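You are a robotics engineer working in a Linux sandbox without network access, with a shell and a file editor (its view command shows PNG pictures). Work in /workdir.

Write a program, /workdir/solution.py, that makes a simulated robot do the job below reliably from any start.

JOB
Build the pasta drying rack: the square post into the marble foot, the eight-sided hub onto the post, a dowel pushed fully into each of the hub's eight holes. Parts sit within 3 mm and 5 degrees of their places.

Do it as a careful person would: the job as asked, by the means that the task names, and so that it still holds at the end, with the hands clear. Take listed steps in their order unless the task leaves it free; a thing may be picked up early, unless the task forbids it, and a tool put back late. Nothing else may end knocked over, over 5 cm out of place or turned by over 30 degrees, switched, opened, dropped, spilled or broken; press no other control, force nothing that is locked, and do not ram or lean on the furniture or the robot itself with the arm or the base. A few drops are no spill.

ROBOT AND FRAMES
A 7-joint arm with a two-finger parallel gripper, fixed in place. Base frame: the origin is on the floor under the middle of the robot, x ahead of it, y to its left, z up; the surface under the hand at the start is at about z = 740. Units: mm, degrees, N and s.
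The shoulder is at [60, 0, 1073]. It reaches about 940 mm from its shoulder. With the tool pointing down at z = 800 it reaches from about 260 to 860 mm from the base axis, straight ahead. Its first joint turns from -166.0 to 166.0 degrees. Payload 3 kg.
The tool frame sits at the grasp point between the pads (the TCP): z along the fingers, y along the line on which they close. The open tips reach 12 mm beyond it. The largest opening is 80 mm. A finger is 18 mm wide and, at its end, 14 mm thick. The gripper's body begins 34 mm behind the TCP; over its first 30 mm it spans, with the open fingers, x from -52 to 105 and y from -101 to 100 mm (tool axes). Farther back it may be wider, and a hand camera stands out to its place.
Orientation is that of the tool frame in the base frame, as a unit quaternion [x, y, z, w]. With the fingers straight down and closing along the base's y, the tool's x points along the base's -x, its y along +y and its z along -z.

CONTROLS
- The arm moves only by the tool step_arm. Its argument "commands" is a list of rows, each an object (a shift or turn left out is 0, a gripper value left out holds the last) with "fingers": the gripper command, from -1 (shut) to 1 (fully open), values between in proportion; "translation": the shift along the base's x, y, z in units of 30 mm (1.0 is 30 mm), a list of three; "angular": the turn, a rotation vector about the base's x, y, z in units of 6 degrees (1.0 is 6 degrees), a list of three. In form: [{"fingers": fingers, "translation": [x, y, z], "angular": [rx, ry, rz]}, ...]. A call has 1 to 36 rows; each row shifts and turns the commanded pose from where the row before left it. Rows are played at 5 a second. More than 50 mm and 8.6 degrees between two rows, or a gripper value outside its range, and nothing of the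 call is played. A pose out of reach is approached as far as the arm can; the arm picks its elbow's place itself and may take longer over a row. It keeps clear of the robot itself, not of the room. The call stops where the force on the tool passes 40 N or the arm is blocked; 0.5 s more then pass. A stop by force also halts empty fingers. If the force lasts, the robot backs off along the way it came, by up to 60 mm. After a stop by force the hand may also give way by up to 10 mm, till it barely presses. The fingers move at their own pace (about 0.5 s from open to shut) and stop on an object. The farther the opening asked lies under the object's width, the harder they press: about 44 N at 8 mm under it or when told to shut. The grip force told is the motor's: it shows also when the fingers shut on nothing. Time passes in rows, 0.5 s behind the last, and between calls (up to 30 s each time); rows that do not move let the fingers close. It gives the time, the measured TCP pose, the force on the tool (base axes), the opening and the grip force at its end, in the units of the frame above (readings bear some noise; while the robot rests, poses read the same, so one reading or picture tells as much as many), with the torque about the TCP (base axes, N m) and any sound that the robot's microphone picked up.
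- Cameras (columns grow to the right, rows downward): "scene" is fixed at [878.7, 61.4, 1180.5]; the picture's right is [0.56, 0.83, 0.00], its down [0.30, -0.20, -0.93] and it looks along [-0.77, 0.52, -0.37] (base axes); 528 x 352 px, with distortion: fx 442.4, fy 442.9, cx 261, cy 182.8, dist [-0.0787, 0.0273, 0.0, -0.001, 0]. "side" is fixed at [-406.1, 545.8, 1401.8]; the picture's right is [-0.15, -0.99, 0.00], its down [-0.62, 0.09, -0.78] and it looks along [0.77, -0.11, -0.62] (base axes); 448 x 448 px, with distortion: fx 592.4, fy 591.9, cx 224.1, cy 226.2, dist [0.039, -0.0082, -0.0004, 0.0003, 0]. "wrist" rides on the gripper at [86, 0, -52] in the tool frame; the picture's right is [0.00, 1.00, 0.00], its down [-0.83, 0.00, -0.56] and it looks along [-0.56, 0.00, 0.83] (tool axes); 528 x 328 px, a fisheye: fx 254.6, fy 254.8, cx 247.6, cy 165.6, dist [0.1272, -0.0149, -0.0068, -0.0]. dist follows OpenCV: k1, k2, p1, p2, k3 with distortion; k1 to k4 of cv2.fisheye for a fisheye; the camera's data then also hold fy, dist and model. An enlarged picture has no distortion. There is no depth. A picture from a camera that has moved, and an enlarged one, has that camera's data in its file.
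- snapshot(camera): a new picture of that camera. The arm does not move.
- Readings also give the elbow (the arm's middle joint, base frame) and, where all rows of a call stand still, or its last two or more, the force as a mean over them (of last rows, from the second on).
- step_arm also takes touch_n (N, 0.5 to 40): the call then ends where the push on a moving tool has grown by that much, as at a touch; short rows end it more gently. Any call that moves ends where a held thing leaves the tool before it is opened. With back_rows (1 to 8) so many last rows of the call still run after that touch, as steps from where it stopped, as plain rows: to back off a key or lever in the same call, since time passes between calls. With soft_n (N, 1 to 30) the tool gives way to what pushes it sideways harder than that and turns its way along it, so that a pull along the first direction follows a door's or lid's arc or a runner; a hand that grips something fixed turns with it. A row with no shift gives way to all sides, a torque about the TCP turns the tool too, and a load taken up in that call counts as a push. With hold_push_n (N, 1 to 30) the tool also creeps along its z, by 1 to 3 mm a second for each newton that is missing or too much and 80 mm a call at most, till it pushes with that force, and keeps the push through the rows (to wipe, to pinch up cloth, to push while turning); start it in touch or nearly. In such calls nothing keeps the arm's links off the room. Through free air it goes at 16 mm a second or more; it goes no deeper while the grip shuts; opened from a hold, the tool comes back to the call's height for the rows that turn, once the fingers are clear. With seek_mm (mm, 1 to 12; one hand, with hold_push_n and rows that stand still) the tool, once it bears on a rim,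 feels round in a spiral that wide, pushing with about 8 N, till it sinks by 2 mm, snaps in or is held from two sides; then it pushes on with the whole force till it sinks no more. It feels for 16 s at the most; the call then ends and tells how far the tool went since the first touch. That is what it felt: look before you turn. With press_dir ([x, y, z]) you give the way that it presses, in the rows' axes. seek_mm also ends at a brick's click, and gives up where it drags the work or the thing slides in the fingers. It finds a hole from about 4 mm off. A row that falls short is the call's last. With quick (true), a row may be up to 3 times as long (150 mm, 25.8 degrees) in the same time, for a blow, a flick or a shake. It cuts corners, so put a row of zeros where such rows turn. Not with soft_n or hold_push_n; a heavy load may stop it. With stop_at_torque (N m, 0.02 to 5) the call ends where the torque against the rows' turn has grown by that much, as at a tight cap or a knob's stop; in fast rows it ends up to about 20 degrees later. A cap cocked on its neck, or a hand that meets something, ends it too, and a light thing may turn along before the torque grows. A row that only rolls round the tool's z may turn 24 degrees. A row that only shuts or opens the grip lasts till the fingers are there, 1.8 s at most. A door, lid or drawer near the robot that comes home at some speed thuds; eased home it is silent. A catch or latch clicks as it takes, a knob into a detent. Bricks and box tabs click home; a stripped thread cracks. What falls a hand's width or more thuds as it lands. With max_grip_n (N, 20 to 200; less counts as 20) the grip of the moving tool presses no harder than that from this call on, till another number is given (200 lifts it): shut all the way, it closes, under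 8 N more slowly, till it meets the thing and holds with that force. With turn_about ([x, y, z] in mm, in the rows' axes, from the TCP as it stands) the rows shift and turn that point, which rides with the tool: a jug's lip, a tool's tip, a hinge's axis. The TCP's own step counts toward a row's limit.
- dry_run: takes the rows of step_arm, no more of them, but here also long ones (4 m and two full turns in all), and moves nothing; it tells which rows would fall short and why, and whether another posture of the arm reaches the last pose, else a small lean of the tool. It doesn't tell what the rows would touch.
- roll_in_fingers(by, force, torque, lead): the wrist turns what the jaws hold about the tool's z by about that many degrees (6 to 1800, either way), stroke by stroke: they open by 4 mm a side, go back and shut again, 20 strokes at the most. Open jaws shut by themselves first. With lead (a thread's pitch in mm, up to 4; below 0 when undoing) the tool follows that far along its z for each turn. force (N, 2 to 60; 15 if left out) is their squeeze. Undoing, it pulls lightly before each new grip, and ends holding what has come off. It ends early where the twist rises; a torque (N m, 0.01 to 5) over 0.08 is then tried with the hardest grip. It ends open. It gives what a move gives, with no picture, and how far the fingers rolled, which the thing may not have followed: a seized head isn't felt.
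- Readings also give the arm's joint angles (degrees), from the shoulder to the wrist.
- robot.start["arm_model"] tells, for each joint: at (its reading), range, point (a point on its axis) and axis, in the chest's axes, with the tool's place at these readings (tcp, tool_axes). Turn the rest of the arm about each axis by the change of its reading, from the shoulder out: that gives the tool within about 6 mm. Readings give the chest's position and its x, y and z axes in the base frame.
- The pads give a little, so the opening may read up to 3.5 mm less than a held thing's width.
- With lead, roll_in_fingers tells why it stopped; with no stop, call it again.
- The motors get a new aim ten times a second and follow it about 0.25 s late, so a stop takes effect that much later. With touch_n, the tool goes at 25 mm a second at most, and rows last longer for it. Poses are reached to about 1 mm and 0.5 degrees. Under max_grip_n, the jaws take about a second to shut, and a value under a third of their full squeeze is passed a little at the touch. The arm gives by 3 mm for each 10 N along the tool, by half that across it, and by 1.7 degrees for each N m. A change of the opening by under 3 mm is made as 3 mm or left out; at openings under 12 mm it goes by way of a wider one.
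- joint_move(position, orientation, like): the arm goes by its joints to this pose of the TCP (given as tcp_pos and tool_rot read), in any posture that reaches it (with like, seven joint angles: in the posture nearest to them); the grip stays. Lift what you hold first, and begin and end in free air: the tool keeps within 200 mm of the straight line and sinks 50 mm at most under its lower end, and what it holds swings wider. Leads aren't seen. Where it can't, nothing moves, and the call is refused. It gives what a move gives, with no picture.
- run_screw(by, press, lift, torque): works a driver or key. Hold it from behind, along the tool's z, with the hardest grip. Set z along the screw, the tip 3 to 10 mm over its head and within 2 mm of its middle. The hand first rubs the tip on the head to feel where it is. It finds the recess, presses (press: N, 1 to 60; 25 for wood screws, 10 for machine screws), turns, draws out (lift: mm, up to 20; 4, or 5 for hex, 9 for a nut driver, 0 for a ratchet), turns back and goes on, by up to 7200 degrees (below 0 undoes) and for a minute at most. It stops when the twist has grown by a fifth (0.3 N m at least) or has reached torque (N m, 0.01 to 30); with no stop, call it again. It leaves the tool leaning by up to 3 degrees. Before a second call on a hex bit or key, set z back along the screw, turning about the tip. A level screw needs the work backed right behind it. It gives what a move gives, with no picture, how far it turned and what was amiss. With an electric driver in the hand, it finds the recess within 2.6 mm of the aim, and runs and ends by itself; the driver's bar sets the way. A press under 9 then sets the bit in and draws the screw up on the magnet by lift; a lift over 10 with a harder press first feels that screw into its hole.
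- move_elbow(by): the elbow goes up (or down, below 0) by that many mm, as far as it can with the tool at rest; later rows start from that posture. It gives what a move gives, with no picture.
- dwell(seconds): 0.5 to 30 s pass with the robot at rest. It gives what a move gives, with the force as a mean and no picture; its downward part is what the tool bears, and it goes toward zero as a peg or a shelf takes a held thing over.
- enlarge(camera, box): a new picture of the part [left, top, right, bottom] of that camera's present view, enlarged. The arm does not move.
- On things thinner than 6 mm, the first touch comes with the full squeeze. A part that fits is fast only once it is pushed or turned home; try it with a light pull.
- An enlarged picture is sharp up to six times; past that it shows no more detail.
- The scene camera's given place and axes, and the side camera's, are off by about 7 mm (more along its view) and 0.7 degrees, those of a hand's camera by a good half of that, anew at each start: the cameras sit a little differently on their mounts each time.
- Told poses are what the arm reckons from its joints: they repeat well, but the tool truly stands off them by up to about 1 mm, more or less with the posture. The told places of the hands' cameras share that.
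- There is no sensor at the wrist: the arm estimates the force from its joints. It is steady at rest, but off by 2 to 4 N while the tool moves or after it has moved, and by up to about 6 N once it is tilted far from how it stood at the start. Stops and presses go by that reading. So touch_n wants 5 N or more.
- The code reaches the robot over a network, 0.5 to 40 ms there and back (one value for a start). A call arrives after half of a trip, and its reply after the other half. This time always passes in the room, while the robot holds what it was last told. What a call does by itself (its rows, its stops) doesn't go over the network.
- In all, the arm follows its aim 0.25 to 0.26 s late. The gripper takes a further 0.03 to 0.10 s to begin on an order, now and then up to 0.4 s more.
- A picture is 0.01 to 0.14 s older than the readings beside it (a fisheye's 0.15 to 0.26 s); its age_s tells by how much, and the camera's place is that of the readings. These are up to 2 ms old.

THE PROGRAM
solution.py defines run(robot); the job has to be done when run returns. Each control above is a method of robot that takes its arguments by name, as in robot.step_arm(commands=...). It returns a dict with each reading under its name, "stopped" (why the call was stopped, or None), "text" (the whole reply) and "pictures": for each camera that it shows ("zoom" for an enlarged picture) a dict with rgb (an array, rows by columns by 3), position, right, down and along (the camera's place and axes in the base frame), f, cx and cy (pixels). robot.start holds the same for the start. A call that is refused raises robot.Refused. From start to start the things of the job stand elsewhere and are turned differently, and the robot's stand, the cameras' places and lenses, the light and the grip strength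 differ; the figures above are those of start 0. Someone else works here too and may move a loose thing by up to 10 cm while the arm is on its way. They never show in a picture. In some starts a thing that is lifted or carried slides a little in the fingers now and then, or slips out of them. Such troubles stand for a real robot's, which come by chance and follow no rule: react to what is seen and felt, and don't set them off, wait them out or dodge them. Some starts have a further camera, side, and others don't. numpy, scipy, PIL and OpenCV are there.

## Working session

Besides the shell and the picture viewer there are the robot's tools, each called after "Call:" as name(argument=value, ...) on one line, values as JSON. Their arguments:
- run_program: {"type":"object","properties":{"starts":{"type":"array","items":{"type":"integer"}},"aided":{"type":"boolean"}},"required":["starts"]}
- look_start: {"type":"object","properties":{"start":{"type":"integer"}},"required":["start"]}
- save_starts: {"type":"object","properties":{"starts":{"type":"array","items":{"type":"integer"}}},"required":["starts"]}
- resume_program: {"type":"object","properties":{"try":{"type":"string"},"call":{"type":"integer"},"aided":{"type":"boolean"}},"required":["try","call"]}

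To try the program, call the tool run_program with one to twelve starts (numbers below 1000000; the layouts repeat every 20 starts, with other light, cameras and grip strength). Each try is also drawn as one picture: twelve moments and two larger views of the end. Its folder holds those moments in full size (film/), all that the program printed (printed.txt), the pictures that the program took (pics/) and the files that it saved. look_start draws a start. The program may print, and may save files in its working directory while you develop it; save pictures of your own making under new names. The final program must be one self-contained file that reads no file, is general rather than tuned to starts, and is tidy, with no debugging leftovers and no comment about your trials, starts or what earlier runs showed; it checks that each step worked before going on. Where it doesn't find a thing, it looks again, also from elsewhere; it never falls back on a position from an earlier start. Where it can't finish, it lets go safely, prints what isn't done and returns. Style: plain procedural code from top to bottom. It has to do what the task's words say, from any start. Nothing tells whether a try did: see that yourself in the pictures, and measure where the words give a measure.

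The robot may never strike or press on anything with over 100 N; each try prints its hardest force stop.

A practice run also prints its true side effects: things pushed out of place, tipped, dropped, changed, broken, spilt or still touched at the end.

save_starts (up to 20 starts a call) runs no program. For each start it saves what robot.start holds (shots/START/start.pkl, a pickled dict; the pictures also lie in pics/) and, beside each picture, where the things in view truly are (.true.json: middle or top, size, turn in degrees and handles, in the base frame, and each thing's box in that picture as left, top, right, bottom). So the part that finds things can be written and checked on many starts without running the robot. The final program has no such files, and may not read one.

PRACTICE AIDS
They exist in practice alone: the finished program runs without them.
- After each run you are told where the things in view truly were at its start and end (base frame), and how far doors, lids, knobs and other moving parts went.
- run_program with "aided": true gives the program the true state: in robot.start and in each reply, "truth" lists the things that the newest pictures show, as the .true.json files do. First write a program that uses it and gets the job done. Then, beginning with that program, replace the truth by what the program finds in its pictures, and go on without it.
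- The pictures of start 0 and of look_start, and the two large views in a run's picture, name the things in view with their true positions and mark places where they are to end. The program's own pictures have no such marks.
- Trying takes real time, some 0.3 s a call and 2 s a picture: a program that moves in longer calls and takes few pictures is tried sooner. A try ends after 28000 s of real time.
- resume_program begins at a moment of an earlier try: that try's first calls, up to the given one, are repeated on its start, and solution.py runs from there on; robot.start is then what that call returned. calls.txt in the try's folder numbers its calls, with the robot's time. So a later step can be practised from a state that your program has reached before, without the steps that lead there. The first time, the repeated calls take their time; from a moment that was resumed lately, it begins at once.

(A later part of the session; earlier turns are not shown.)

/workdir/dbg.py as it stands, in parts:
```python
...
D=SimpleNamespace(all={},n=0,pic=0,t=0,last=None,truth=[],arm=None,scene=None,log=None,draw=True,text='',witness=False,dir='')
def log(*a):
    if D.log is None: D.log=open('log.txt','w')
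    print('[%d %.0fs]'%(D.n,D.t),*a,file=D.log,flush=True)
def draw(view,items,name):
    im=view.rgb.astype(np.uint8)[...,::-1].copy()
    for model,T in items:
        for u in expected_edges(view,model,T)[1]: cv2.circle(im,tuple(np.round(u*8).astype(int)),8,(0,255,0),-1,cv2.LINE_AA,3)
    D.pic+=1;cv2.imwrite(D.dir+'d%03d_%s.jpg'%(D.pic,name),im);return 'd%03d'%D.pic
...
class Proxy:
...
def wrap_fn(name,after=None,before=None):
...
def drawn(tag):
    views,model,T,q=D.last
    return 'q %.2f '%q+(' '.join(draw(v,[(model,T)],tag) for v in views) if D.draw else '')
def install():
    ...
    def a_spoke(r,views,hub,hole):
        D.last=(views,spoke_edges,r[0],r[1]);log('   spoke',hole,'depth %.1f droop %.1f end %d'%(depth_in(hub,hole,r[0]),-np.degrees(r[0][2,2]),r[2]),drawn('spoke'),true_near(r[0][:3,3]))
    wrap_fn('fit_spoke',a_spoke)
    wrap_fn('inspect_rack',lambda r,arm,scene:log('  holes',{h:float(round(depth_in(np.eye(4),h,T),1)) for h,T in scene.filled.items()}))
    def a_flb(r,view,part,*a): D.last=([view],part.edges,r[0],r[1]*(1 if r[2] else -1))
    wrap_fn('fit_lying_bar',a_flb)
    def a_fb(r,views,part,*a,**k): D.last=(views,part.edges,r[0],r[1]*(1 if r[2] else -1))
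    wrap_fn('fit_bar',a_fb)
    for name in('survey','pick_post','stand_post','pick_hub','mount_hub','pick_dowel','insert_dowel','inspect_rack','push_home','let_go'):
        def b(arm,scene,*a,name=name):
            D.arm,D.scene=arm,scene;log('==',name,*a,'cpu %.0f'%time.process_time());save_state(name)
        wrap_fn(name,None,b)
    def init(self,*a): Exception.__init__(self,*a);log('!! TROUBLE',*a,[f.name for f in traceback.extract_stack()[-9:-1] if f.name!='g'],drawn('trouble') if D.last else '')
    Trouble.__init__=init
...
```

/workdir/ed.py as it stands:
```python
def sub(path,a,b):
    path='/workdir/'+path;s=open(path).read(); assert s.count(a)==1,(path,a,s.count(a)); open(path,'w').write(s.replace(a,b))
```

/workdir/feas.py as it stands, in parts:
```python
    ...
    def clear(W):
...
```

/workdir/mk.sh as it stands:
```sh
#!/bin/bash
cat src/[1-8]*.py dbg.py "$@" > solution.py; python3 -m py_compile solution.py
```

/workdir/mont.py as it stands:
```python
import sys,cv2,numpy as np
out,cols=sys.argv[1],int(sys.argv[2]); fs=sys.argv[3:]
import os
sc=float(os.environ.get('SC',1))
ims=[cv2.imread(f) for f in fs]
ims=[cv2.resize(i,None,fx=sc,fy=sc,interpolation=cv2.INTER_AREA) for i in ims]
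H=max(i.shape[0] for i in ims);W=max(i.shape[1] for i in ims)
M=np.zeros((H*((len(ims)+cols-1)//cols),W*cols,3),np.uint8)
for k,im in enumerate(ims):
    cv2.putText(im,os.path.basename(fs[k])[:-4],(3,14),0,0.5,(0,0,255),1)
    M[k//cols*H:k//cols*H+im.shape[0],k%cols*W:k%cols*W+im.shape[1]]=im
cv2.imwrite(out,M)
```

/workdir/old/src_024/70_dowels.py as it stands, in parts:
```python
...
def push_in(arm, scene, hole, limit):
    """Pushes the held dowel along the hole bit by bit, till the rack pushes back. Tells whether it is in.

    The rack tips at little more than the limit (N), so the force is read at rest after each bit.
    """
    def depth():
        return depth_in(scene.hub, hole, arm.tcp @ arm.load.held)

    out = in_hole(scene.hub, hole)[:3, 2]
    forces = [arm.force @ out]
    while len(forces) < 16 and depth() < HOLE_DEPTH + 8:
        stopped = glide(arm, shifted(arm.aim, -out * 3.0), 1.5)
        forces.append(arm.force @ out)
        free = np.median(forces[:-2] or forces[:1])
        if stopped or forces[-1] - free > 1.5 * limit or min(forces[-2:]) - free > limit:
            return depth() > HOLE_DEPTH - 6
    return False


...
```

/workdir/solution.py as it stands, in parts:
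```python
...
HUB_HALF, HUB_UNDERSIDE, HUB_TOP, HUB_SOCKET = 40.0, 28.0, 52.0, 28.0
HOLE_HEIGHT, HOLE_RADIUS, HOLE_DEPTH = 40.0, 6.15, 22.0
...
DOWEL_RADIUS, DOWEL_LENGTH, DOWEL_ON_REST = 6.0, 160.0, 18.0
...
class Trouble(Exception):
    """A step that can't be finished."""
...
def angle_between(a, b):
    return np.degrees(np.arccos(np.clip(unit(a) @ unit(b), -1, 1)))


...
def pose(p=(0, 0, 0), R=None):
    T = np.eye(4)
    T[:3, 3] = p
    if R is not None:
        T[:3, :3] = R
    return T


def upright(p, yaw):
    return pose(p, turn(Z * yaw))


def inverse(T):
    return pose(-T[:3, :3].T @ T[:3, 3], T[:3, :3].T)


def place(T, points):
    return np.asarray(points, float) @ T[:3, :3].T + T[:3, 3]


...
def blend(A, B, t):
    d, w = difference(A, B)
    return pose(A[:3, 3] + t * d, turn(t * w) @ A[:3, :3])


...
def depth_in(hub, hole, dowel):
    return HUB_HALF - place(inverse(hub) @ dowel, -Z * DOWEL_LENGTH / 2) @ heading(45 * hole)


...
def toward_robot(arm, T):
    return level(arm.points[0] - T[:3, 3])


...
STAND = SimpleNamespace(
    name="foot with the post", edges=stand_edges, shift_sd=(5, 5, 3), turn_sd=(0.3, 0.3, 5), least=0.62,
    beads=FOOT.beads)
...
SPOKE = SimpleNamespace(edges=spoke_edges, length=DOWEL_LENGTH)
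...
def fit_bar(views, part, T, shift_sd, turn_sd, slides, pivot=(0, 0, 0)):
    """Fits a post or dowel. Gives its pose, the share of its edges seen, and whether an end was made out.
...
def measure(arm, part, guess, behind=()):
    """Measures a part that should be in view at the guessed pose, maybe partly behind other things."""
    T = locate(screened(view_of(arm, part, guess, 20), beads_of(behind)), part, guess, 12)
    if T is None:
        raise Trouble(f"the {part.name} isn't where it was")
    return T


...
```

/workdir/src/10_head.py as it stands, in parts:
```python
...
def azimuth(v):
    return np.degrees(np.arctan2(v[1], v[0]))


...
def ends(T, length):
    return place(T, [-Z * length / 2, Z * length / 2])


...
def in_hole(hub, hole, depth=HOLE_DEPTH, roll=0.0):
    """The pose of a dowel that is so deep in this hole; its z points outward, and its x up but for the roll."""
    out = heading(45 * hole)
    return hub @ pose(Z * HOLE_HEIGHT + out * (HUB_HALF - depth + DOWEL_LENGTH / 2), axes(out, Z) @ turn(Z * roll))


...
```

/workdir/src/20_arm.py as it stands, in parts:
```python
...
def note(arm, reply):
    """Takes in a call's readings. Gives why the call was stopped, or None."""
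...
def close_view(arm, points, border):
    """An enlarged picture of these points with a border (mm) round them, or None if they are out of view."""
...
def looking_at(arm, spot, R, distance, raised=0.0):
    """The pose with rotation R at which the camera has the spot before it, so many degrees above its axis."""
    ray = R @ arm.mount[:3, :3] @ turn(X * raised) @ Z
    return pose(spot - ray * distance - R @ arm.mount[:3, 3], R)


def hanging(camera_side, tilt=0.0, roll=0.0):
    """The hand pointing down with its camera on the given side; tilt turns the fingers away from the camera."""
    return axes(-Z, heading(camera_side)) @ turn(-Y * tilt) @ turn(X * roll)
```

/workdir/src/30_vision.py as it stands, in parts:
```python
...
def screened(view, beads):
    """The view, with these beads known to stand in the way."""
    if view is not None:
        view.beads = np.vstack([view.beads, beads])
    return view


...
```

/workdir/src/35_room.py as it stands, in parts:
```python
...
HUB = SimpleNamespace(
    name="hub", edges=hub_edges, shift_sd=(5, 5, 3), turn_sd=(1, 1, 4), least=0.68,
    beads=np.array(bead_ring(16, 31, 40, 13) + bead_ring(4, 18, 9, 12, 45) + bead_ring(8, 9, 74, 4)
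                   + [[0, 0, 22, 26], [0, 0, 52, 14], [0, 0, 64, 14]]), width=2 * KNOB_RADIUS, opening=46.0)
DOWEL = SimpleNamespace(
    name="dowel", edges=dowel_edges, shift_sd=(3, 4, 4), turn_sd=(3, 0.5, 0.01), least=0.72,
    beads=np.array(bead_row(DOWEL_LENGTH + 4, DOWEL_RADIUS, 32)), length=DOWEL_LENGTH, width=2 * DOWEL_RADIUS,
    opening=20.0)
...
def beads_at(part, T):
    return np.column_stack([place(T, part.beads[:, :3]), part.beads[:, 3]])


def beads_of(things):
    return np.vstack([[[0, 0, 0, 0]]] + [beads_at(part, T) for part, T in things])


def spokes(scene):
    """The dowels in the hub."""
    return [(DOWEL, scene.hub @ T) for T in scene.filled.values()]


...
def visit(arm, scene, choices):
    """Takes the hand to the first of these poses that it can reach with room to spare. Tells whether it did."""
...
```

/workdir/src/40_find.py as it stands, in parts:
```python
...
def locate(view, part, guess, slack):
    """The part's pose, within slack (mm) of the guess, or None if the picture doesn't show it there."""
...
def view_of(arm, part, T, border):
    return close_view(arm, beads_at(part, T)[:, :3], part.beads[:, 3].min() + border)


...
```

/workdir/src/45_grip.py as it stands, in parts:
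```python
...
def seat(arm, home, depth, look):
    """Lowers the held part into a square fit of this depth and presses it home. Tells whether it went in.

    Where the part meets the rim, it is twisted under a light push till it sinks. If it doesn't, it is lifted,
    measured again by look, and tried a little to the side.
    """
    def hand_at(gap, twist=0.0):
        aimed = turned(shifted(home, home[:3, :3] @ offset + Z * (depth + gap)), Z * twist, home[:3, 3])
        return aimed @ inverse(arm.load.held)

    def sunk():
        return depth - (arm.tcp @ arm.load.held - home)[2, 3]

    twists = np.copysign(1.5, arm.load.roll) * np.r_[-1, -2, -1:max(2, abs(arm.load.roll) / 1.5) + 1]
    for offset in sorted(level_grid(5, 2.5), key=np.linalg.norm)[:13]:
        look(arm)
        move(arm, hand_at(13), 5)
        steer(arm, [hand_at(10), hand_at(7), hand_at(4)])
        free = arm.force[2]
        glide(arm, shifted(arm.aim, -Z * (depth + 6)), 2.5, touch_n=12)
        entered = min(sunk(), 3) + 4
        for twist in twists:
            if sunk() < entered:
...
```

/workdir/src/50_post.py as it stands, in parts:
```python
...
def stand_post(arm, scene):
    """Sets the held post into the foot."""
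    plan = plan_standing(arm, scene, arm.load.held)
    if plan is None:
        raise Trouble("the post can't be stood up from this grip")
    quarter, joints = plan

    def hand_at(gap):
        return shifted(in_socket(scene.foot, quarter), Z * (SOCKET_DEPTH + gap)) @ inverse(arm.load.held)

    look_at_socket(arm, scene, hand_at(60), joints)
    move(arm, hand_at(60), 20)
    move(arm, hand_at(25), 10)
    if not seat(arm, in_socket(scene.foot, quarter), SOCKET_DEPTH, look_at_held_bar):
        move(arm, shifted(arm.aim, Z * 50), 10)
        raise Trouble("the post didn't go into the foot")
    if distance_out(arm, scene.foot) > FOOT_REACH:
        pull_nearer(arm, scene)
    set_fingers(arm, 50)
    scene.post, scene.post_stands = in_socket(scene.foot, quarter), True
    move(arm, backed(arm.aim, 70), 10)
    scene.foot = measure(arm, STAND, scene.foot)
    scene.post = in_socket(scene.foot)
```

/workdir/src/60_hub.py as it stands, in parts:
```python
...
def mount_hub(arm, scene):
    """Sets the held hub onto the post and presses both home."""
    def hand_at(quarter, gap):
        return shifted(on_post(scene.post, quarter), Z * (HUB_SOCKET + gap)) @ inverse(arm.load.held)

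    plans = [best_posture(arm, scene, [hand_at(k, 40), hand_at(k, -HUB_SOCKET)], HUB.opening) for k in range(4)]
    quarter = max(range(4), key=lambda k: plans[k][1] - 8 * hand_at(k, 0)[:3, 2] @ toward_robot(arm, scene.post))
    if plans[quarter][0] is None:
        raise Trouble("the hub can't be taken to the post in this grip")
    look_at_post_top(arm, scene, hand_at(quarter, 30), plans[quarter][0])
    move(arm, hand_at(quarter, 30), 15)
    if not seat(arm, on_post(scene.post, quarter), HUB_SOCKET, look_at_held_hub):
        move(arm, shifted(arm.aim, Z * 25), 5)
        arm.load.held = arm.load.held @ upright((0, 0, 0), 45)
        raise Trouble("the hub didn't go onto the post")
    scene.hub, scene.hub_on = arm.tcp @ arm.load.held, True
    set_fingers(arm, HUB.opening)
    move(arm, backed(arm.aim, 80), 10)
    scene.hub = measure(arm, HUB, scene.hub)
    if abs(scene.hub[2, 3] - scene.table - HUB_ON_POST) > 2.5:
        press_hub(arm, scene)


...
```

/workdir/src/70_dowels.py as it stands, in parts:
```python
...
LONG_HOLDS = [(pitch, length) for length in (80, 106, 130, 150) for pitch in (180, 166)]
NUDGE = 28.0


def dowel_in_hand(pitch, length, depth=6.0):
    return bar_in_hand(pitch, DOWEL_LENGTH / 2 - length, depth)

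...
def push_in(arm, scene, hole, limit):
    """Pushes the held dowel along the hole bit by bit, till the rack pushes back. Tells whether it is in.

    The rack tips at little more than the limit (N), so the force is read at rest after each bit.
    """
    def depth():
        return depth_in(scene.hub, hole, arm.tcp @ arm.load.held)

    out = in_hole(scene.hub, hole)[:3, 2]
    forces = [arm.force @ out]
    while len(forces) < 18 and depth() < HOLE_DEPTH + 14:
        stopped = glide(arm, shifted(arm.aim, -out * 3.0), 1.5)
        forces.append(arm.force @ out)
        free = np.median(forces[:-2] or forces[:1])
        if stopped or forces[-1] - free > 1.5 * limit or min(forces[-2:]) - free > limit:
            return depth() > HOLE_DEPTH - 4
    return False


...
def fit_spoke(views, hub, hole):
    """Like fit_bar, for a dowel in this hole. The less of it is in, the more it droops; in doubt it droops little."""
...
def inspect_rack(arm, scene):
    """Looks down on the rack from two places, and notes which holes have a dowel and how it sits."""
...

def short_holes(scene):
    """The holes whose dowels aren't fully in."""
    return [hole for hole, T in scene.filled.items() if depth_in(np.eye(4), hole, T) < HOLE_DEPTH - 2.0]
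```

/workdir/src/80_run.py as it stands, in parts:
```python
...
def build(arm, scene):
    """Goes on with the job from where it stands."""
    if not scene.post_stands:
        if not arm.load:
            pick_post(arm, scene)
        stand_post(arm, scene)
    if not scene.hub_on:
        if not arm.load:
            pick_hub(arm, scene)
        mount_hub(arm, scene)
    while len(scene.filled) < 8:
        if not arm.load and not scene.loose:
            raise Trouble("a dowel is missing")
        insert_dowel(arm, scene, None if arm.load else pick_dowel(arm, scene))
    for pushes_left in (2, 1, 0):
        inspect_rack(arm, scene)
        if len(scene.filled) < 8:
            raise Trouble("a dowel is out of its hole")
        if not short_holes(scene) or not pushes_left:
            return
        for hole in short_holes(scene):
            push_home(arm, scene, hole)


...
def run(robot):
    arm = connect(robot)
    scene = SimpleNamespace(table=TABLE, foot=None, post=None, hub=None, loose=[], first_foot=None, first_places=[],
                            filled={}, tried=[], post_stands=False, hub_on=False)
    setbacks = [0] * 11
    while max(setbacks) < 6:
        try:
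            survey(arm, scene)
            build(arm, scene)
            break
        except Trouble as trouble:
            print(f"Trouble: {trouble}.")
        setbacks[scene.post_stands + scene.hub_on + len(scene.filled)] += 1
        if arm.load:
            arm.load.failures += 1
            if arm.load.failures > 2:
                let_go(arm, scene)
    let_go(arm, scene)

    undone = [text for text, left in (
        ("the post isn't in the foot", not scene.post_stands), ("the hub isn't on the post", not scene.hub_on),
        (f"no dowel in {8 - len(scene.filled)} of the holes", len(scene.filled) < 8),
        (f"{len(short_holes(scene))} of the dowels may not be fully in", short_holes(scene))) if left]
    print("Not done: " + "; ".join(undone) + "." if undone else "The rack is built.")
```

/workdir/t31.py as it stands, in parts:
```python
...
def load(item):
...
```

```bash
cd /workdir; rm -f resume.txt; cat runs/035_start77/log.txt | cut -c1-260; SC=0.6 python3 mont.py tmp/m.png 4 runs/035_start77/d0*.jpg
```

```text
[360 0s] 0 depth 38.5 F [3.  0.8 6.7] [('foot', [319.0, 557.0, 771.0], 3), ('post', [312.0, 558.0, 870.0], 4), (' hub', [303.0, 560.0, 1001.0], 5)]
[361 0s] d001
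[363 607s] 1 depth 35.9 F [2.3 1.5 5.4] [('foot', [319.0, 557.0, 770.0], 2), ('post', [313.0, 558.0, 869.0], 3), (' hub', [305.0, 559.0, 1000.0], 4)]
[365 609s] 2 depth 33.0 F [0.9 1.3 4.9] [('foot', [319.0, 557.0, 770.0], 2), ('post', [315.0, 557.0, 868.0], 3), (' hub', [308.0, 559.0, 999.0], 4)]
[367 610s] 3 depth 30.2 F [-0.8  2.   4.1] [('foot', [319.0, 556.0, 769.0], 1), ('post', [316.0, 557.0, 868.0], 2), (' hub', [311.0, 558.0, 999.0], 4)]
[368 610s] d002
[370 612s] 4 depth 27.2 F [-1.8  1.5  2.6] [('foot', [320.0, 556.0, 768.0], 0), ('post', [318.0, 557.0, 867.0], 1), (' hub', [314.0, 558.0, 998.0], 3)]
[372 614s] 5 depth 25.8 F [-2.9  1.7  1.2] [('foot', [320.0, 556.0, 767.0], 0), ('post', [318.0, 557.0, 866.0], 1), (' hub', [315.0, 557.0, 998.0], 3)]
[374 615s] 6 depth 23.4 F [-3.5  1.2 -2.1] [('foot', [320.0, 556.0, 767.0], 0), ('post', [319.0, 557.0, 866.0], 1), (' hub', [318.0, 558.0, 998.0], 2)]
[375 615s] d003
[377 617s] 7 depth 20.2 F [-2.7  0.7 -0.4] [('foot', [320.0, 556.0, 767.0], 0), ('post', [321.0, 557.0, 867.0], 0), (' hub', [321.0, 557.0, 999.0], 2)]
[379 618s] 8 depth 18.5 F [-2.4  1.1 -1.9] [('foot', [320.0, 556.0, 767.0], 0), ('post', [321.0, 557.0, 867.0], 1), (' hub', [322.0, 557.0, 999.0], 1)]
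[381 620s] 9 depth 16.2 F [-1.5  2.8 -6.4] [('foot', [320.0, 556.0, 768.0], 0), ('post', [322.0, 556.0, 867.0], 1), (' hub', [324.0, 556.0, 999.0], 1)]
[382 620s] d004
[384 621s] 10 depth 13.5 F [-2.4  1.8 -6.8] [('foot', [322.0, 555.0, 768.0], 0), ('post', [324.0, 555.0, 867.0], 1), (' hub', [326.0, 555.0, 999.0], 0)]
[386 623s] 11 depth 10.6 F [-2.2  2.2 -7.8] [('foot', [323.0, 555.0, 768.0], 1), ('post', [326.0, 555.0, 868.0], 2), (' hub', [329.0, 555.0, 1000.0], 1)]
[388 624s] 12 depth 7.4 F [-1.9  2.  -7.7] [('foot', [324.0, 554.0, 769.0], 1), ('post', [328.0, 554.0, 868.0], 2), (' hub', [332.0, 555.0, 1000.0], 1)]
[389 624s] d005
[391 626s] 13 depth 3.9 F [-1.9  1.2 -5.8] [('foot', [330.0, 554.0, 767.0], 0), ('post', [332.0, 554.0, 867.0], 1), (' hub', [334.0, 555.0, 999.0], 1)]
[393 628s] 14 depth 1.5 F [-1.9  1.7 -7.2] [('foot', [330.0, 554.0, 768.0], 0), ('post', [333.0, 554.0, 868.0], 1), (' hub', [336.0, 555.0, 1000.0], 1)]
[395 629s] 15 depth -2.1 F [-1.7  1.8 -6.8] [('foot', [332.0, 554.0, 769.0], 1), ('post', [335.0, 554.0, 868.0], 2), (' hub', [339.0, 555.0, 1000.0], 1)]
[396 629s] d006
[398 631s] 16 depth -5.0 F [-1.9  1.6 -5.9] [('foot', [333.0, 554.0, 769.0], 1), ('post', [337.0, 554.0, 869.0], 2), (' hub', [342.0, 555.0, 1001.0], 2)]
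[400 632s] 17 depth -8.0 F [-2.6  1.4 -6.7] [('foot', [335.0, 554.0, 769.0], 1), ('post', [338.0, 554.0, 869.0], 2), (' hub', [343.0, 554.0, 1001.0], 2)]
[402 634s] 18 depth -10.5 F [-0.9  2.2 -6.6] [('foot', [335.0, 554.0, 770.0], 1), ('post', [339.0, 554.0, 869.0], 3), (' hub', [345.0, 554.0, 1001.0], 2)]
[403 634s] d007
```

View /workdir/tmp/m.png

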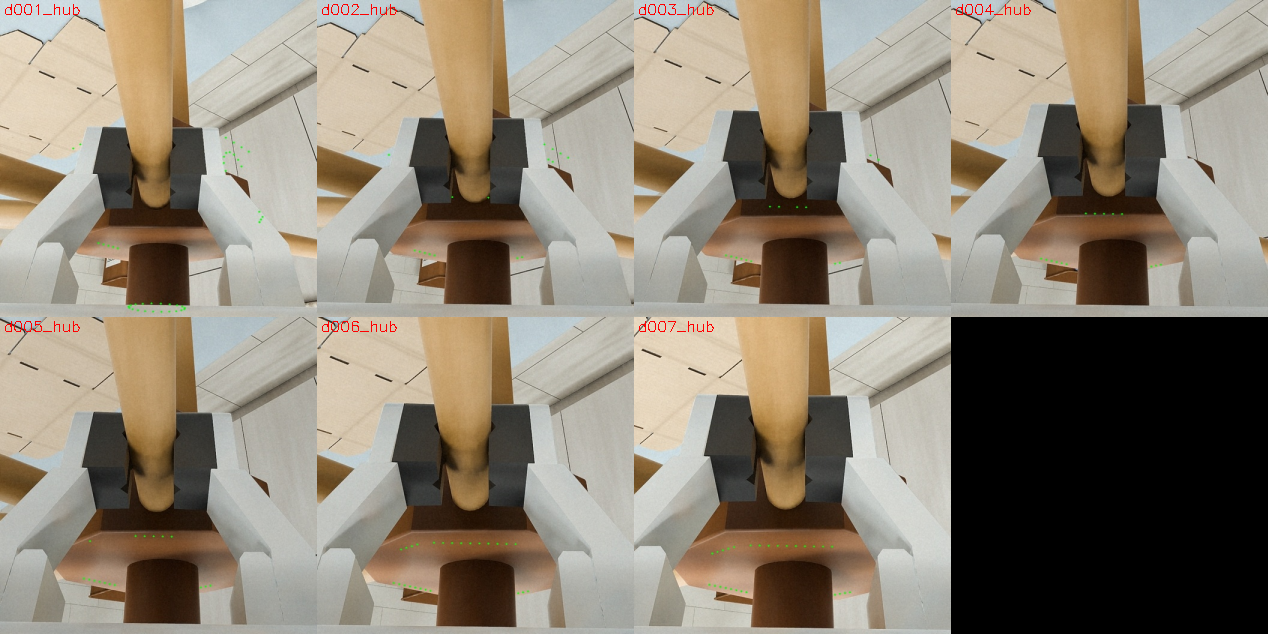

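```bash
cd /workdir; ls runs/034_start82/state*insp*; cat > expl.py <<'E'

def EXPERIMENT(arm, scene):
    note(arm, arm.robot.start)
    inspect_rack(arm, scene)
    arm.robot.snapshot(camera='scene')
    log([(x['name'][-4:],x['centre'],x['yaw'],x['tilt']) for x in D.all.values() if x['centre'][2]>850])
    side=azimuth(scene.hub[:3,3]-arm.points[0])
    for hole in (2,6,1,5,3):
        spot=in_hole(scene.hub,hole)[:3,3]-in_hole(scene.hub,hole)[:3,2]*10
        ch=[looking_at(arm,spot,hanging(side+c,t),230,0) for c,t in ((0,-34),(-30,-34),(30,-34),(0,-45),(180,-15))]
        if not visit(arm,scene,ch): log('no',hole);continue
        hub=locate(screened(view_of(arm,HUB,scene.hub,20),beads_of(spokes(scene))),HUB,scene.hub,12)
        v=screened(view_of(arm,DOWEL,in_hole(hub,hole),25),beads_at(HUB,hub))
        fit_spoke([v],hub,hole)
        e=ends(in_hole(hub,hole),160)[1]
        log(draw(close_view(arm,np.array([e]),18),[(spoke_edges,D.last[2])],'end'))
E
./mk.sh expl.py; echo 034_start82/state_0611_inspect_rack.pkl > resume.txt
```

```text
runs/034_start82/state_0146_inspect_rack.pkl
runs/034_start82/state_0201_inspect_rack.pkl
runs/034_start82/state_0611_inspect_rack.pkl
```

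Call:
resume_program(try="034_start82", call=611, aided=true)

```text
start 82: the program ran to its end; ended at 862 s after 45 calls; force stops 0; side effects: none; picture: runs/036_start82/film.png
truly, at the start (base frame, mm): marble foot middle [277.0, 652.0, 767.0], turned 37.0 degrees; square post middle [382.0, 741.0, 752.0], turned -46.0 degrees; eight-sided hub middle [103.0, 591.0, 779.0], turned 20.0 degrees; dowel middle [286.0, 365.0, 758.0], turned 45.0 degrees; dowel middle [311.0, 389.0, 758.0], turned 45.0 degrees; dowel middle [335.0, 413.0, 758.0], turned 45.0 degrees; dowel middle [359.0, 437.0, 758.0], turned 45.0 degrees; dowel middle [383.0, 461.0, 758.0], turned 45.0 degrees; dowel middle [407.0, 485.0, 758.0], turned 45.0 degrees; dowel middle [431.0, 509.0, 758.0], turned 45.0 degrees; dowel middle [455.0, 533.0, 758.0], turned 45.0 degrees; dowel rest middle [371.0, 450.0, 749.0], turned -45.0 degrees
truly, at the end (base frame, mm): marble foot middle [277.0, 652.0, 767.0], turned 37.0 degrees; square post middle [277.0, 652.0, 866.0], turned 127.0 degrees; eight-sided hub middle [277.0, 652.0, 997.0], turned 37.0 degrees; dowel middle [264.0, 555.0, 995.0], turned 6.0 degrees; dowel middle [336.0, 574.0, 995.0], turned 53.0 degrees; dowel middle [374.0, 639.0, 995.0], turned 97.0 degrees; dowel middle [199.0, 593.0, 995.0], turned -36.0 degrees; dowel middle [355.0, 712.0, 995.0], turned 131.0 degrees; dowel middle [290.0, 751.0, 995.0], turned -174.0 degrees; dowel middle [180.0, 666.0, 995.0], turned -85.0 degrees; dowel middle [216.0, 733.0, 995.0], turned 31.0 degrees; brown mailer right inner wall middle [96.0, 730.0, 741.0], turned to 0.0 degrees (shut 90.0, open 0.0); brown mailer right wall top middle [73.0, 753.0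, 741.0], turned to 0.0 degrees (shut 90.0, open 0.0); brown mailer right outer wall middle [51.0, 776.0, 741.0], turned to -0.0 degrees (shut 90.0, open 0.0); brown mailer right front ear middle [-15.0, 719.0, 741.0], turned to -0.0 degrees (shut 90.0, open 0.0)
truly, parts that move: brown mailer right inner wall turns from 90 (shut) to 0 (open) degrees: 0 at the start, 0 to 0 on the way, 0 at the end; brown mailer right wall top turns from 90 (shut) to 0 (open) degrees: 0 at the start, 0 to 0 on the way, 0 at the end; brown mailer right outer wall turns from 90 (shut) to 0 (open) degrees: -0 at the start, -0 to -0 on the way, -0 at the end; brown mailer right back ear turns from 90 (shut) to 0 (open) degrees: 0 at the start, 0 to 0 on the way, 0 at the end; brown mailer right front ear turns from 90 (shut) to 0 (open) degrees: -0 at the start, -0 to -0 on the way, -0 at the end; brown mailer right lid wing turns from 90 (shut) to 0 (open) degrees: 0 at the start, 0 to 0 on the way, 0 at the end
```

```bash
cd /workdir; rm -f resume.txt; cat runs/036_start82/log.txt | grep -v jump | cut -c1-420; SC=0.7 python3 mont.py tmp/m.png 4 $(ls runs/036_start82/d0*.jpg | tail -15 | grep -v hub)
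```

```text
[611 0s] == inspect_rack cpu 1
[615 842s]   locate hub [277.3 651.8 955.3] z[0.001, 0.004, 1.0] x37.0 moved [-0.3 -0.3 -0.5] q 0.87 d001 TRUE d hub [277.0, 652.0, 997.0] yaw 37.0 tilt 0
[625 845s]   locate hub [276.9 651.4 955.8] z[-0.002, 0.005, 1.0] x36.8 moved [-0.4 -0.4  0.5] q 0.86 d002 TRUE d hub [277.0, 652.0, 997.0] yaw 37.0 tilt 0
[633 845s]    spoke 0 depth 21.6 droop 2.7 end 1 q 1.00 d003 d004 TRUE dowel [355.0, 712.0, 995.0] yaw 131.0 tilt 93
[633 845s]    spoke 1 depth 20.5 droop 3.1 end 1 q 0.86 d005 d006 TRUE dowel [290.0, 751.0, 995.0] yaw -174.0 tilt 93
[633 845s]    spoke 2 depth 20.5 droop 2.1 end 1 q 0.93 d007 d008 TRUE dowel [216.0, 733.0, 995.0] yaw 31.0 tilt 88
[633 845s]    spoke 3 depth 19.8 droop 2.5 end 1 q 0.84 d009 d010 TRUE dowel [180.0, 666.0, 995.0] yaw -85.0 tilt 93
[633 845s]    spoke 4 depth 22.4 droop 1.9 end 1 q 0.93 d011 d012 TRUE dowel [199.0, 593.0, 995.0] yaw -36.0 tilt 92
[633 845s]    spoke 5 depth 23.4 droop 2.2 end 1 q 0.93 d013 d014 TRUE dowel [264.0, 555.0, 995.0] yaw 6.0 tilt 92
[633 845s]    spoke 6 depth 21.8 droop 2.4 end 1 q 0.98 d015 d016 TRUE dowel [336.0, 574.0, 995.0] yaw 53.0 tilt 92
[633 845s]    spoke 7 depth 21.8 droop 2.3 end 1 q 0.94 d017 d018 TRUE dowel [374.0, 639.0, 995.0] yaw 97.0 tilt 92
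[633 845s]   holes {2: 20.5, 3: 19.8, 1: 20.5, 0: 21.6, 4: 22.4, 7: 21.8, 6: 21.8, 5: 23.4}
[634 845s] [('post', [277.0, 652.0, 866.0], 127.0, 0), (' hub', [277.0, 652.0, 997.0], 37.0, 0), ('owel', [264.0, 555.0, 995.0], 6.0, 92), ('owel', [336.0, 574.0, 995.0], 53.0, 92), ('owel', [374.0, 639.0, 995.0], 97.0, 92), ('owel', [199.0, 593.0, 995.0], -36.0, 92), ('owel', [355.0, 712.0, 995.0], 131.0, 93), ('owel', [290.0, 751.0, 995.0], -174.0, 93), ('owel', [180.0, 666.0, 995.0], -85.0, 93), ('owel', [216.0, 7
[638 852s]   locate hub [278.  652.1 955.9] z[0.003, 0.001, 1.0] x36.8 moved [1.1 0.7 0.2] q 0.97 d019 TRUE d hub [277.0, 652.0, 997.0] yaw 37.0 tilt 0
[639 852s]    spoke 2 depth 17.6 droop 2.9 end 1 q 0.98 d020 TRUE dowel [216.0, 733.0, 995.0] yaw 31.0 tilt 88
[640 852s] d021
[642 854s]   locate hub [277.9 651.8 955.7] z[-0.002, 0.008, 1.0] x36.9 moved [ 1.   0.4 -0. ] q 0.96 d022 TRUE d hub [277.0, 652.0, 997.0] yaw 37.0 tilt 0
[643 854s]    spoke 6 depth 21.5 droop 2.4 end 1 q 1.00 d023 TRUE dowel [336.0, 574.0, 995.0] yaw 53.0 tilt 92
[644 854s] d024
[646 857s]   locate hub [278.1 652.3 956.1] z[-0.001, -0.001, 1.0] x36.9 moved [1.2 1.  0.4] q 0.86 d025 TRUE d hub [277.0, 652.0, 997.0] yaw 37.0 tilt 0
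[647 857s]    spoke 1 depth 21.0 droop 2.2 end 1 q 1.00 d026 TRUE dowel [290.0, 751.0, 995.0] yaw -174.0 tilt 93
[648 857s] d027
[650 859s]   locate hub [277.7 652.  954.9] z[0.002, 0.009, 1.0] x36.9 moved [ 0.8  0.6 -0.8] q 0.95 d028 TRUE d hub [277.0, 652.0, 997.0] yaw 37.0 tilt 0
[651 859s]    spoke 5 depth 22.5 droop 2.2 end 1 q 0.97 d029 TRUE dowel [264.0, 555.0, 995.0] yaw 6.0 tilt 92
[652 859s] d030
[654 862s]   locate hub [277.8 652.2 955.9] z[0.006, 0.004, 1.0] x36.9 moved [0.9 0.8 0.1] q 0.96 d031 TRUE d hub [277.0, 652.0, 997.0] yaw 37.0 tilt 0
[655 862s]    spoke 3 depth 21.5 droop 2.6 end 1 q 0.89 d032 TRUE dowel [180.0, 666.0, 995.0] yaw -85.0 tilt 93
[656 862s] d033
```

View /workdir/tmp/m.png

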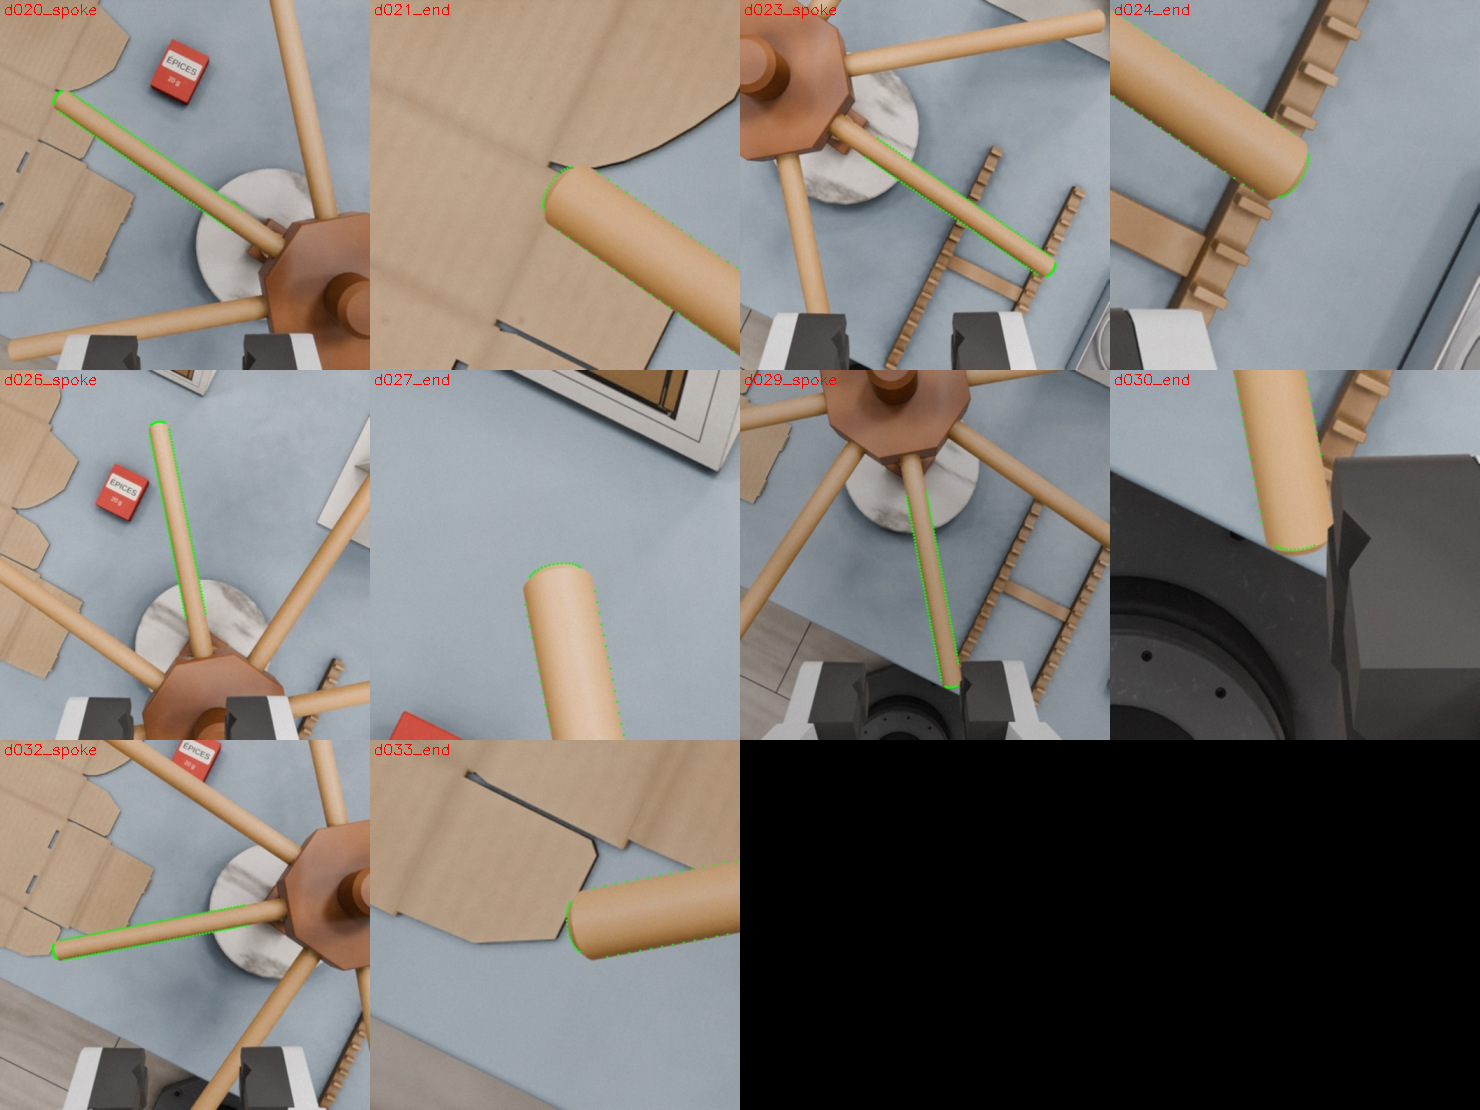

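```bash
cd /workdir; sed -n 60,170p src/35_room.py; cat ed.py
```

```text
    if load:
        held = beads_at(load.part, T @ load.held)
        gap = min(gap, (np.linalg.norm(held[:, None, :3] - beads[:, :3], axis=2) - held[:, 3:] - beads[:, 3]).min())
    return gap


def arm_clearance(arm, joints, beads, table):
    """The least distance from the wrist and the forearm to the beads, or to small things on the table."""
    T, points, directions = chain(arm, joints)
    elbow, wrist, forearm, bulge = points[3], points[5], directions[4], points[5] + 82 * directions[5]
    links = [(place(T, -Z * 140), place(T, -Z * 225), 58), (place(T, -Z * WRIST_BEHIND), wrist, 62),
             (wrist, bulge, 66), (bulge, wrist - 210 * forearm, 58), (wrist - 200 * forearm, elbow, 70)]
    return min(min((distance_to_segment(beads[:, :3], a, b) - beads[:, 3]).min(), min(a[2], b[2]) - table - 30) - size
               for a, b, size in links)


def rehearse(arm, scene, path, joints, opening, load, but=None):
    """Follows the path in thought. Gives the least clearance on it and the joint angles at its end."""
    beads, least = obstacles(scene, but), np.inf
    for T in path:
        joints = solve(arm, T, joints)
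        if joints is None or abs(joints[2]) > 50:
            return -np.inf, None
        least = min(least, hand_clearance(T, opening, load, beads, scene.table),
                    arm_clearance(arm, joints, beads, scene.table) - 4)
    return least, joints


def best_posture(arm, scene, path, opening, load=None, but=None):
    """The joint angles from which the path is best followed, or None, and their merit (up to about 30)."""
    best, best_merit = None, -np.inf
    stretch = min(stretch_left(arm, T) for T in path)
    for joints in postures(arm, path[0]) if stretch > 1 else []:
        gap, last = rehearse(arm, scene, path, joints, opening, load, but)
        if gap > 0:
            room = min(joint_room(arm, joints), joint_room(arm, last), stretch)
            merit = min(room, 20) - 0.3 * abs(joints[2]) + 0.3 * min(gap, 30)
            if merit > best_merit:
                best, best_merit = joints, merit
    return best, best_merit


def way_up(arm, scene, T, joints, opening, load, inward=None):
    """The corners of a way from the pose up into the free air, the joint angles there, and its clearance.

    Nothing is known of what stands beyond the parts, so from far out the way leads toward the robot. What the
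    hand holds is first lifted steeply, clear of the things on the table, and the hub and the dowels keep away
    from the table's edge. On the way the last joint turns away from its stop.
    """
    small = load is not None and load.part is not POST
    roll = np.clip(joints[6], *(arm.range[6] + [28, -35])) - joints[6]
    drift = np.clip(distance_out(arm, T) - (620 if small else 520), 0, 200)
    drift = drift * (toward_robot(arm, T) if inward is None else inward)
    away = np.zeros(3) if scene.foot is None else level(T[:3, 3] - scene.foot[:3, 3])
    height = max(scene.table + FREE_HEIGHT - T[2, 3], 0)
    best = [], None, -np.inf
    for aside in (0, 40, 80, 120):
        for climb, share in ((100, 0 if small else 0.3),) * bool(load) + ((80, 1), (20, 1), (120, 1), (height, 0)):
            corner = shifted(T, share * drift + aside * away + Z * min(climb, height))
            corner = corner @ upright((0, 0, 0), roll * share * np.linalg.norm(drift) / 200)
            top = shifted(T, drift + aside * away + Z * height) @ upright((0, 0, 0), roll)
            gap, last = rehearse(arm, scene, straight(T, corner, 25) + straight(corner, top, 25), joints, opening, load)
            if gap > best[2] + 2:
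                best = [corner, top], last, gap
            if gap > 10:
                return best
    return best


def rise(arm, scene, inward=None):
    """Takes the hand up into the free air, feeling its way where there is little room."""
    corners, _, gap = way_up(arm, scene, arm.aim, arm.joints, arm.opening, arm.load, inward)
    for T in corners or [shifted(arm.aim, Z * max(scene.table + FREE_HEIGHT - arm.aim[2, 3], 0))]:
        if apart(T, arm.aim) > 1:
            move(arm, T, 30 if gap > 5 else 5, **({} if gap > 5 else {"touch_n": 10}))


def travel(arm, scene, T, joints, inward=None):
    """Takes the hand to the pose: straight if it is near and the way is clear, else over everything."""
    if apart(arm.aim, T) < 220 and np.linalg.norm(difference(arm.aim, T)[1]) < 75:
        gap, last = rehearse(arm, scene, straight(arm.aim, T, 25), arm.joints, arm.opening, arm.load)
        if gap > 10 and abs(last - joints).max() < 25:
            return move(arm, T)
    corners, high_joints, gap = way_up(arm, scene, T, joints, arm.opening, arm.load, inward)
    if gap < 0:
        raise NoWay("there is no clear way")
    rise(arm, scene)
    jump(arm, corners[1], high_joints)
    if apart(corners[0], arm.aim) > 5:
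        move(arm, corners[0])
    move(arm, T, 20)


def visit(arm, scene, choices):
    """Takes the hand to the first of these poses that it can reach with room to spare. Tells whether it did."""
    for T in choices:
        if apart(T, arm.aim) < 5 and np.linalg.norm(difference(arm.aim, T)[1]) < 3:
            return True
        joints, merit = best_posture(arm, scene, [T], arm.opening, arm.load)
        if merit > 15 and way_up(arm, scene, T, joints, arm.opening, arm.load)[2] > 8:
            with suppress(NoWay):
                travel(arm, scene, T, joints)
                return True
    return False

def sub(path,a,b):
    path='/workdir/'+path;s=open(path).read(); assert s.count(a)==1,(path,a,s.count(a)); open(path,'w').write(s.replace(a,b))
```

```bash
cd /workdir; cat > tmp/e.py <<'E'
from ed import sub
f='src/70_dowels.py'
sub(f,'''NUDGE = 28.0
''','''NUDGE = 28.0

# A dowel that has come this deep is past the rim of its hole. It may jam there, so it is never pulled out again.
ENTERED = 12.0
''')
sub(f,'''    while len(forces) < 18 and depth() < HOLE_DEPTH + 14:
''','''    while len(forces) < 16 and depth() < HOLE_DEPTH + 8:
''')
sub(f,'''        if stopped or forces[-1] - free > 1.5 * limit or min(forces[-2:]) - free > limit:
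            return depth() > HOLE_DEPTH - 4
    return False
''','''        resisted = forces[-1] - free > 1.5 * limit or min(forces[-2:]) - free > limit
        if stopped or (resisted and not ENTERED < depth() < HOLE_DEPTH + 2.5):
            break
    return depth() > ENTERED
''')
sub(f,'''def short_holes(scene):
    """The holes whose dowels aren't fully in."""
    return [hole for hole, T in scene.filled.items() if depth_in(np.eye(4), hole, T) < HOLE_DEPTH - 2.0]
''','''def gauge_spokes(arm, scene):
    """Measures closely how far each dowel stands out, by looking straight down on the hub and on the dowel's end."""
    def look_down(spot):
        nearer = (blend(pose(spot), pose(knob), share)[:3, 3] for share in (0, 0.25, 0.5))
        return visit(arm, scene, [looking_at(arm, point, R, 220) for point in nearer])

    R = hanging(azimuth(-toward_robot(arm, scene.hub)), -34)
    knob, dowels = place(scene.hub, Z * HUB_TOP), {hole: scene.hub @ T for hole, T in scene.filled.items()}
    if not look_down(knob):
        raise Trouble("there is no room to look at the hub")
    scene.hub = measure(arm, HUB, scene.hub)
    for hole, T in sorted(dowels.items()):
        end = ends(T, DOWEL_LENGTH)[1:]
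        view = close_view(arm, end, 40) if look_down(end[0]) else None
        if view is not None:
            slid, quality, end_seen = fit_bar([view], SPOKE, T, (1, 2, 3), 0.01, (-12, 12))
            T = slid if end_seen and quality > 0.6 else T
        scene.filled[hole] = inverse(scene.hub) @ T


def short_holes(scene, tolerance):
    """The holes whose dowels lack more than the tolerance (mm) of being fully in."""
    return [hole for hole, T in scene.filled.items() if depth_in(np.eye(4), hole, T) < HOLE_DEPTH - tolerance]
''')
f='src/80_run.py'
sub(f,'''        if not short_holes(scene) or not pushes_left:
            return
        for hole in short_holes(scene):
''','''        gauge_spokes(arm, scene)
        if not short_holes(scene, 1.5) or not pushes_left:
            return
        for hole in short_holes(scene, 1.5):
''')
sub(f,'''    undone = [text for text, left in (
''','''    short = short_holes(scene, 3.0)
    undone = [text for text, left in (
''')
sub(f,'''        (f"{len(short_holes(scene))} of the dowels may not be fully in", short_holes(scene))) if left]
''','''        (f"{len(short)} of the dowels may not be fully in", short),
        ("what is built couldn't be checked at the end", max(setbacks) == 6)) if left]
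''')
sub('src/50_post.py','''    scene.foot = measure(arm, STAND, scene.foot)
''','''    # The post hides the socket, by which the foot's turn is best told, so the turn is kept.
    scene.foot = pose(measure(arm, STAND, scene.foot)[:3, 3], scene.foot[:3, :3])
''')
sub('src/60_hub.py','''        arm.load.held = arm.load.held @ upright((0, 0, 0), 45)
        raise''','''        raise''')
sub('src/45_grip.py','''    twists = np.copysign(1.5, arm.load.roll) * np.r_[-1, -2, -1:max(2, abs(arm.load.roll) / 1.5) + 1]
''','''    step = 1.5 * (1 + arm.load.failures)
    twists = np.copysign(step, arm.load.roll) * np.r_[-1, -2, -1:max(2, abs(arm.load.roll) / step) + 1]
''')
sub('src/45_grip.py','''    Where the part meets the rim, it is twisted under a light push till it sinks. If it doesn't, it is lifted,
    measured again by look, and tried a little to the side.
''','''    Where the part meets the rim, it is twisted under a light push till it sinks, and the farther the more often it
    has failed. If it doesn't sink, it is lifted, measured again by look, and tried a little to the side.
''')
f='dbg.py'
sub(f,'''    def a_flb(r,view''','''    def true_depths(arm,scene,tag):
        if not D.truth: return
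        D.all.clear();arm.robot.snapshot(camera='scene');hub=[t for t in D.all.values() if 'hub' in t['name']]
        if not hub: return
        c=np.array(hub[0]['centre']);o={}
        for t in D.all.values():
            if t['name']=='dowel' and t['centre'][2]>950:
                d=np.array(t['centre'])-c;o[int(round((azimuth(d)-azimuth(scene.hub[:3,0]))/45))%8]=float(round(120.1-np.hypot(*d[:2]),1))
        log('  TRUEDEPTH',tag,dict(sorted(o.items())))
    def a_gauge(r,arm,scene):
        log('  GAUGED',{h:float(round(depth_in(np.eye(4),h,T),1)) for h,T in sorted(scene.filled.items())});true_depths(arm,scene,'end')
    wrap_fn('gauge_spokes',a_gauge)
    wrap_fn('release_dowel',lambda r,arm,scene,hole:true_depths(arm,scene,'after %d'%hole))
    def a_flb(r,view''')
sub(f,'''    def a_fb(r,views,part,*a,**k): D.last=(views,part.edges,r[0],r[1]*(1 if r[2] else -1))
''','''    def a_fb(r,views,part,*a,**k):
        D.last=(views,part.edges,r[0],r[1]*(1 if r[2] else -1))
        if part is SPOKE and a[3]==(-12,12): log('   end moved',place(inverse(a[0]),r[0][:3,3]).round(1),'oblique %.0f'%angle_between(views[0].camera[:3,3]-ends(r[0],160)[1],Z),drawn('end'))
''')
sub(f,"'inspect_rack','push_home'","'inspect_rack','gauge_spokes','push_home'")
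E
PYTHONPATH=$PYTHONPATH:. python3 tmp/e.py; ./mk.sh; awk 'length>120' src/*.py; python3 -c "import ast;ast.parse(open('solution.py').read())"; ls resume.txt drops.txt
```

```text
ls: cannot access 'resume.txt': No such file or directory
ls: cannot access 'drops.txt': No such file or directory
```

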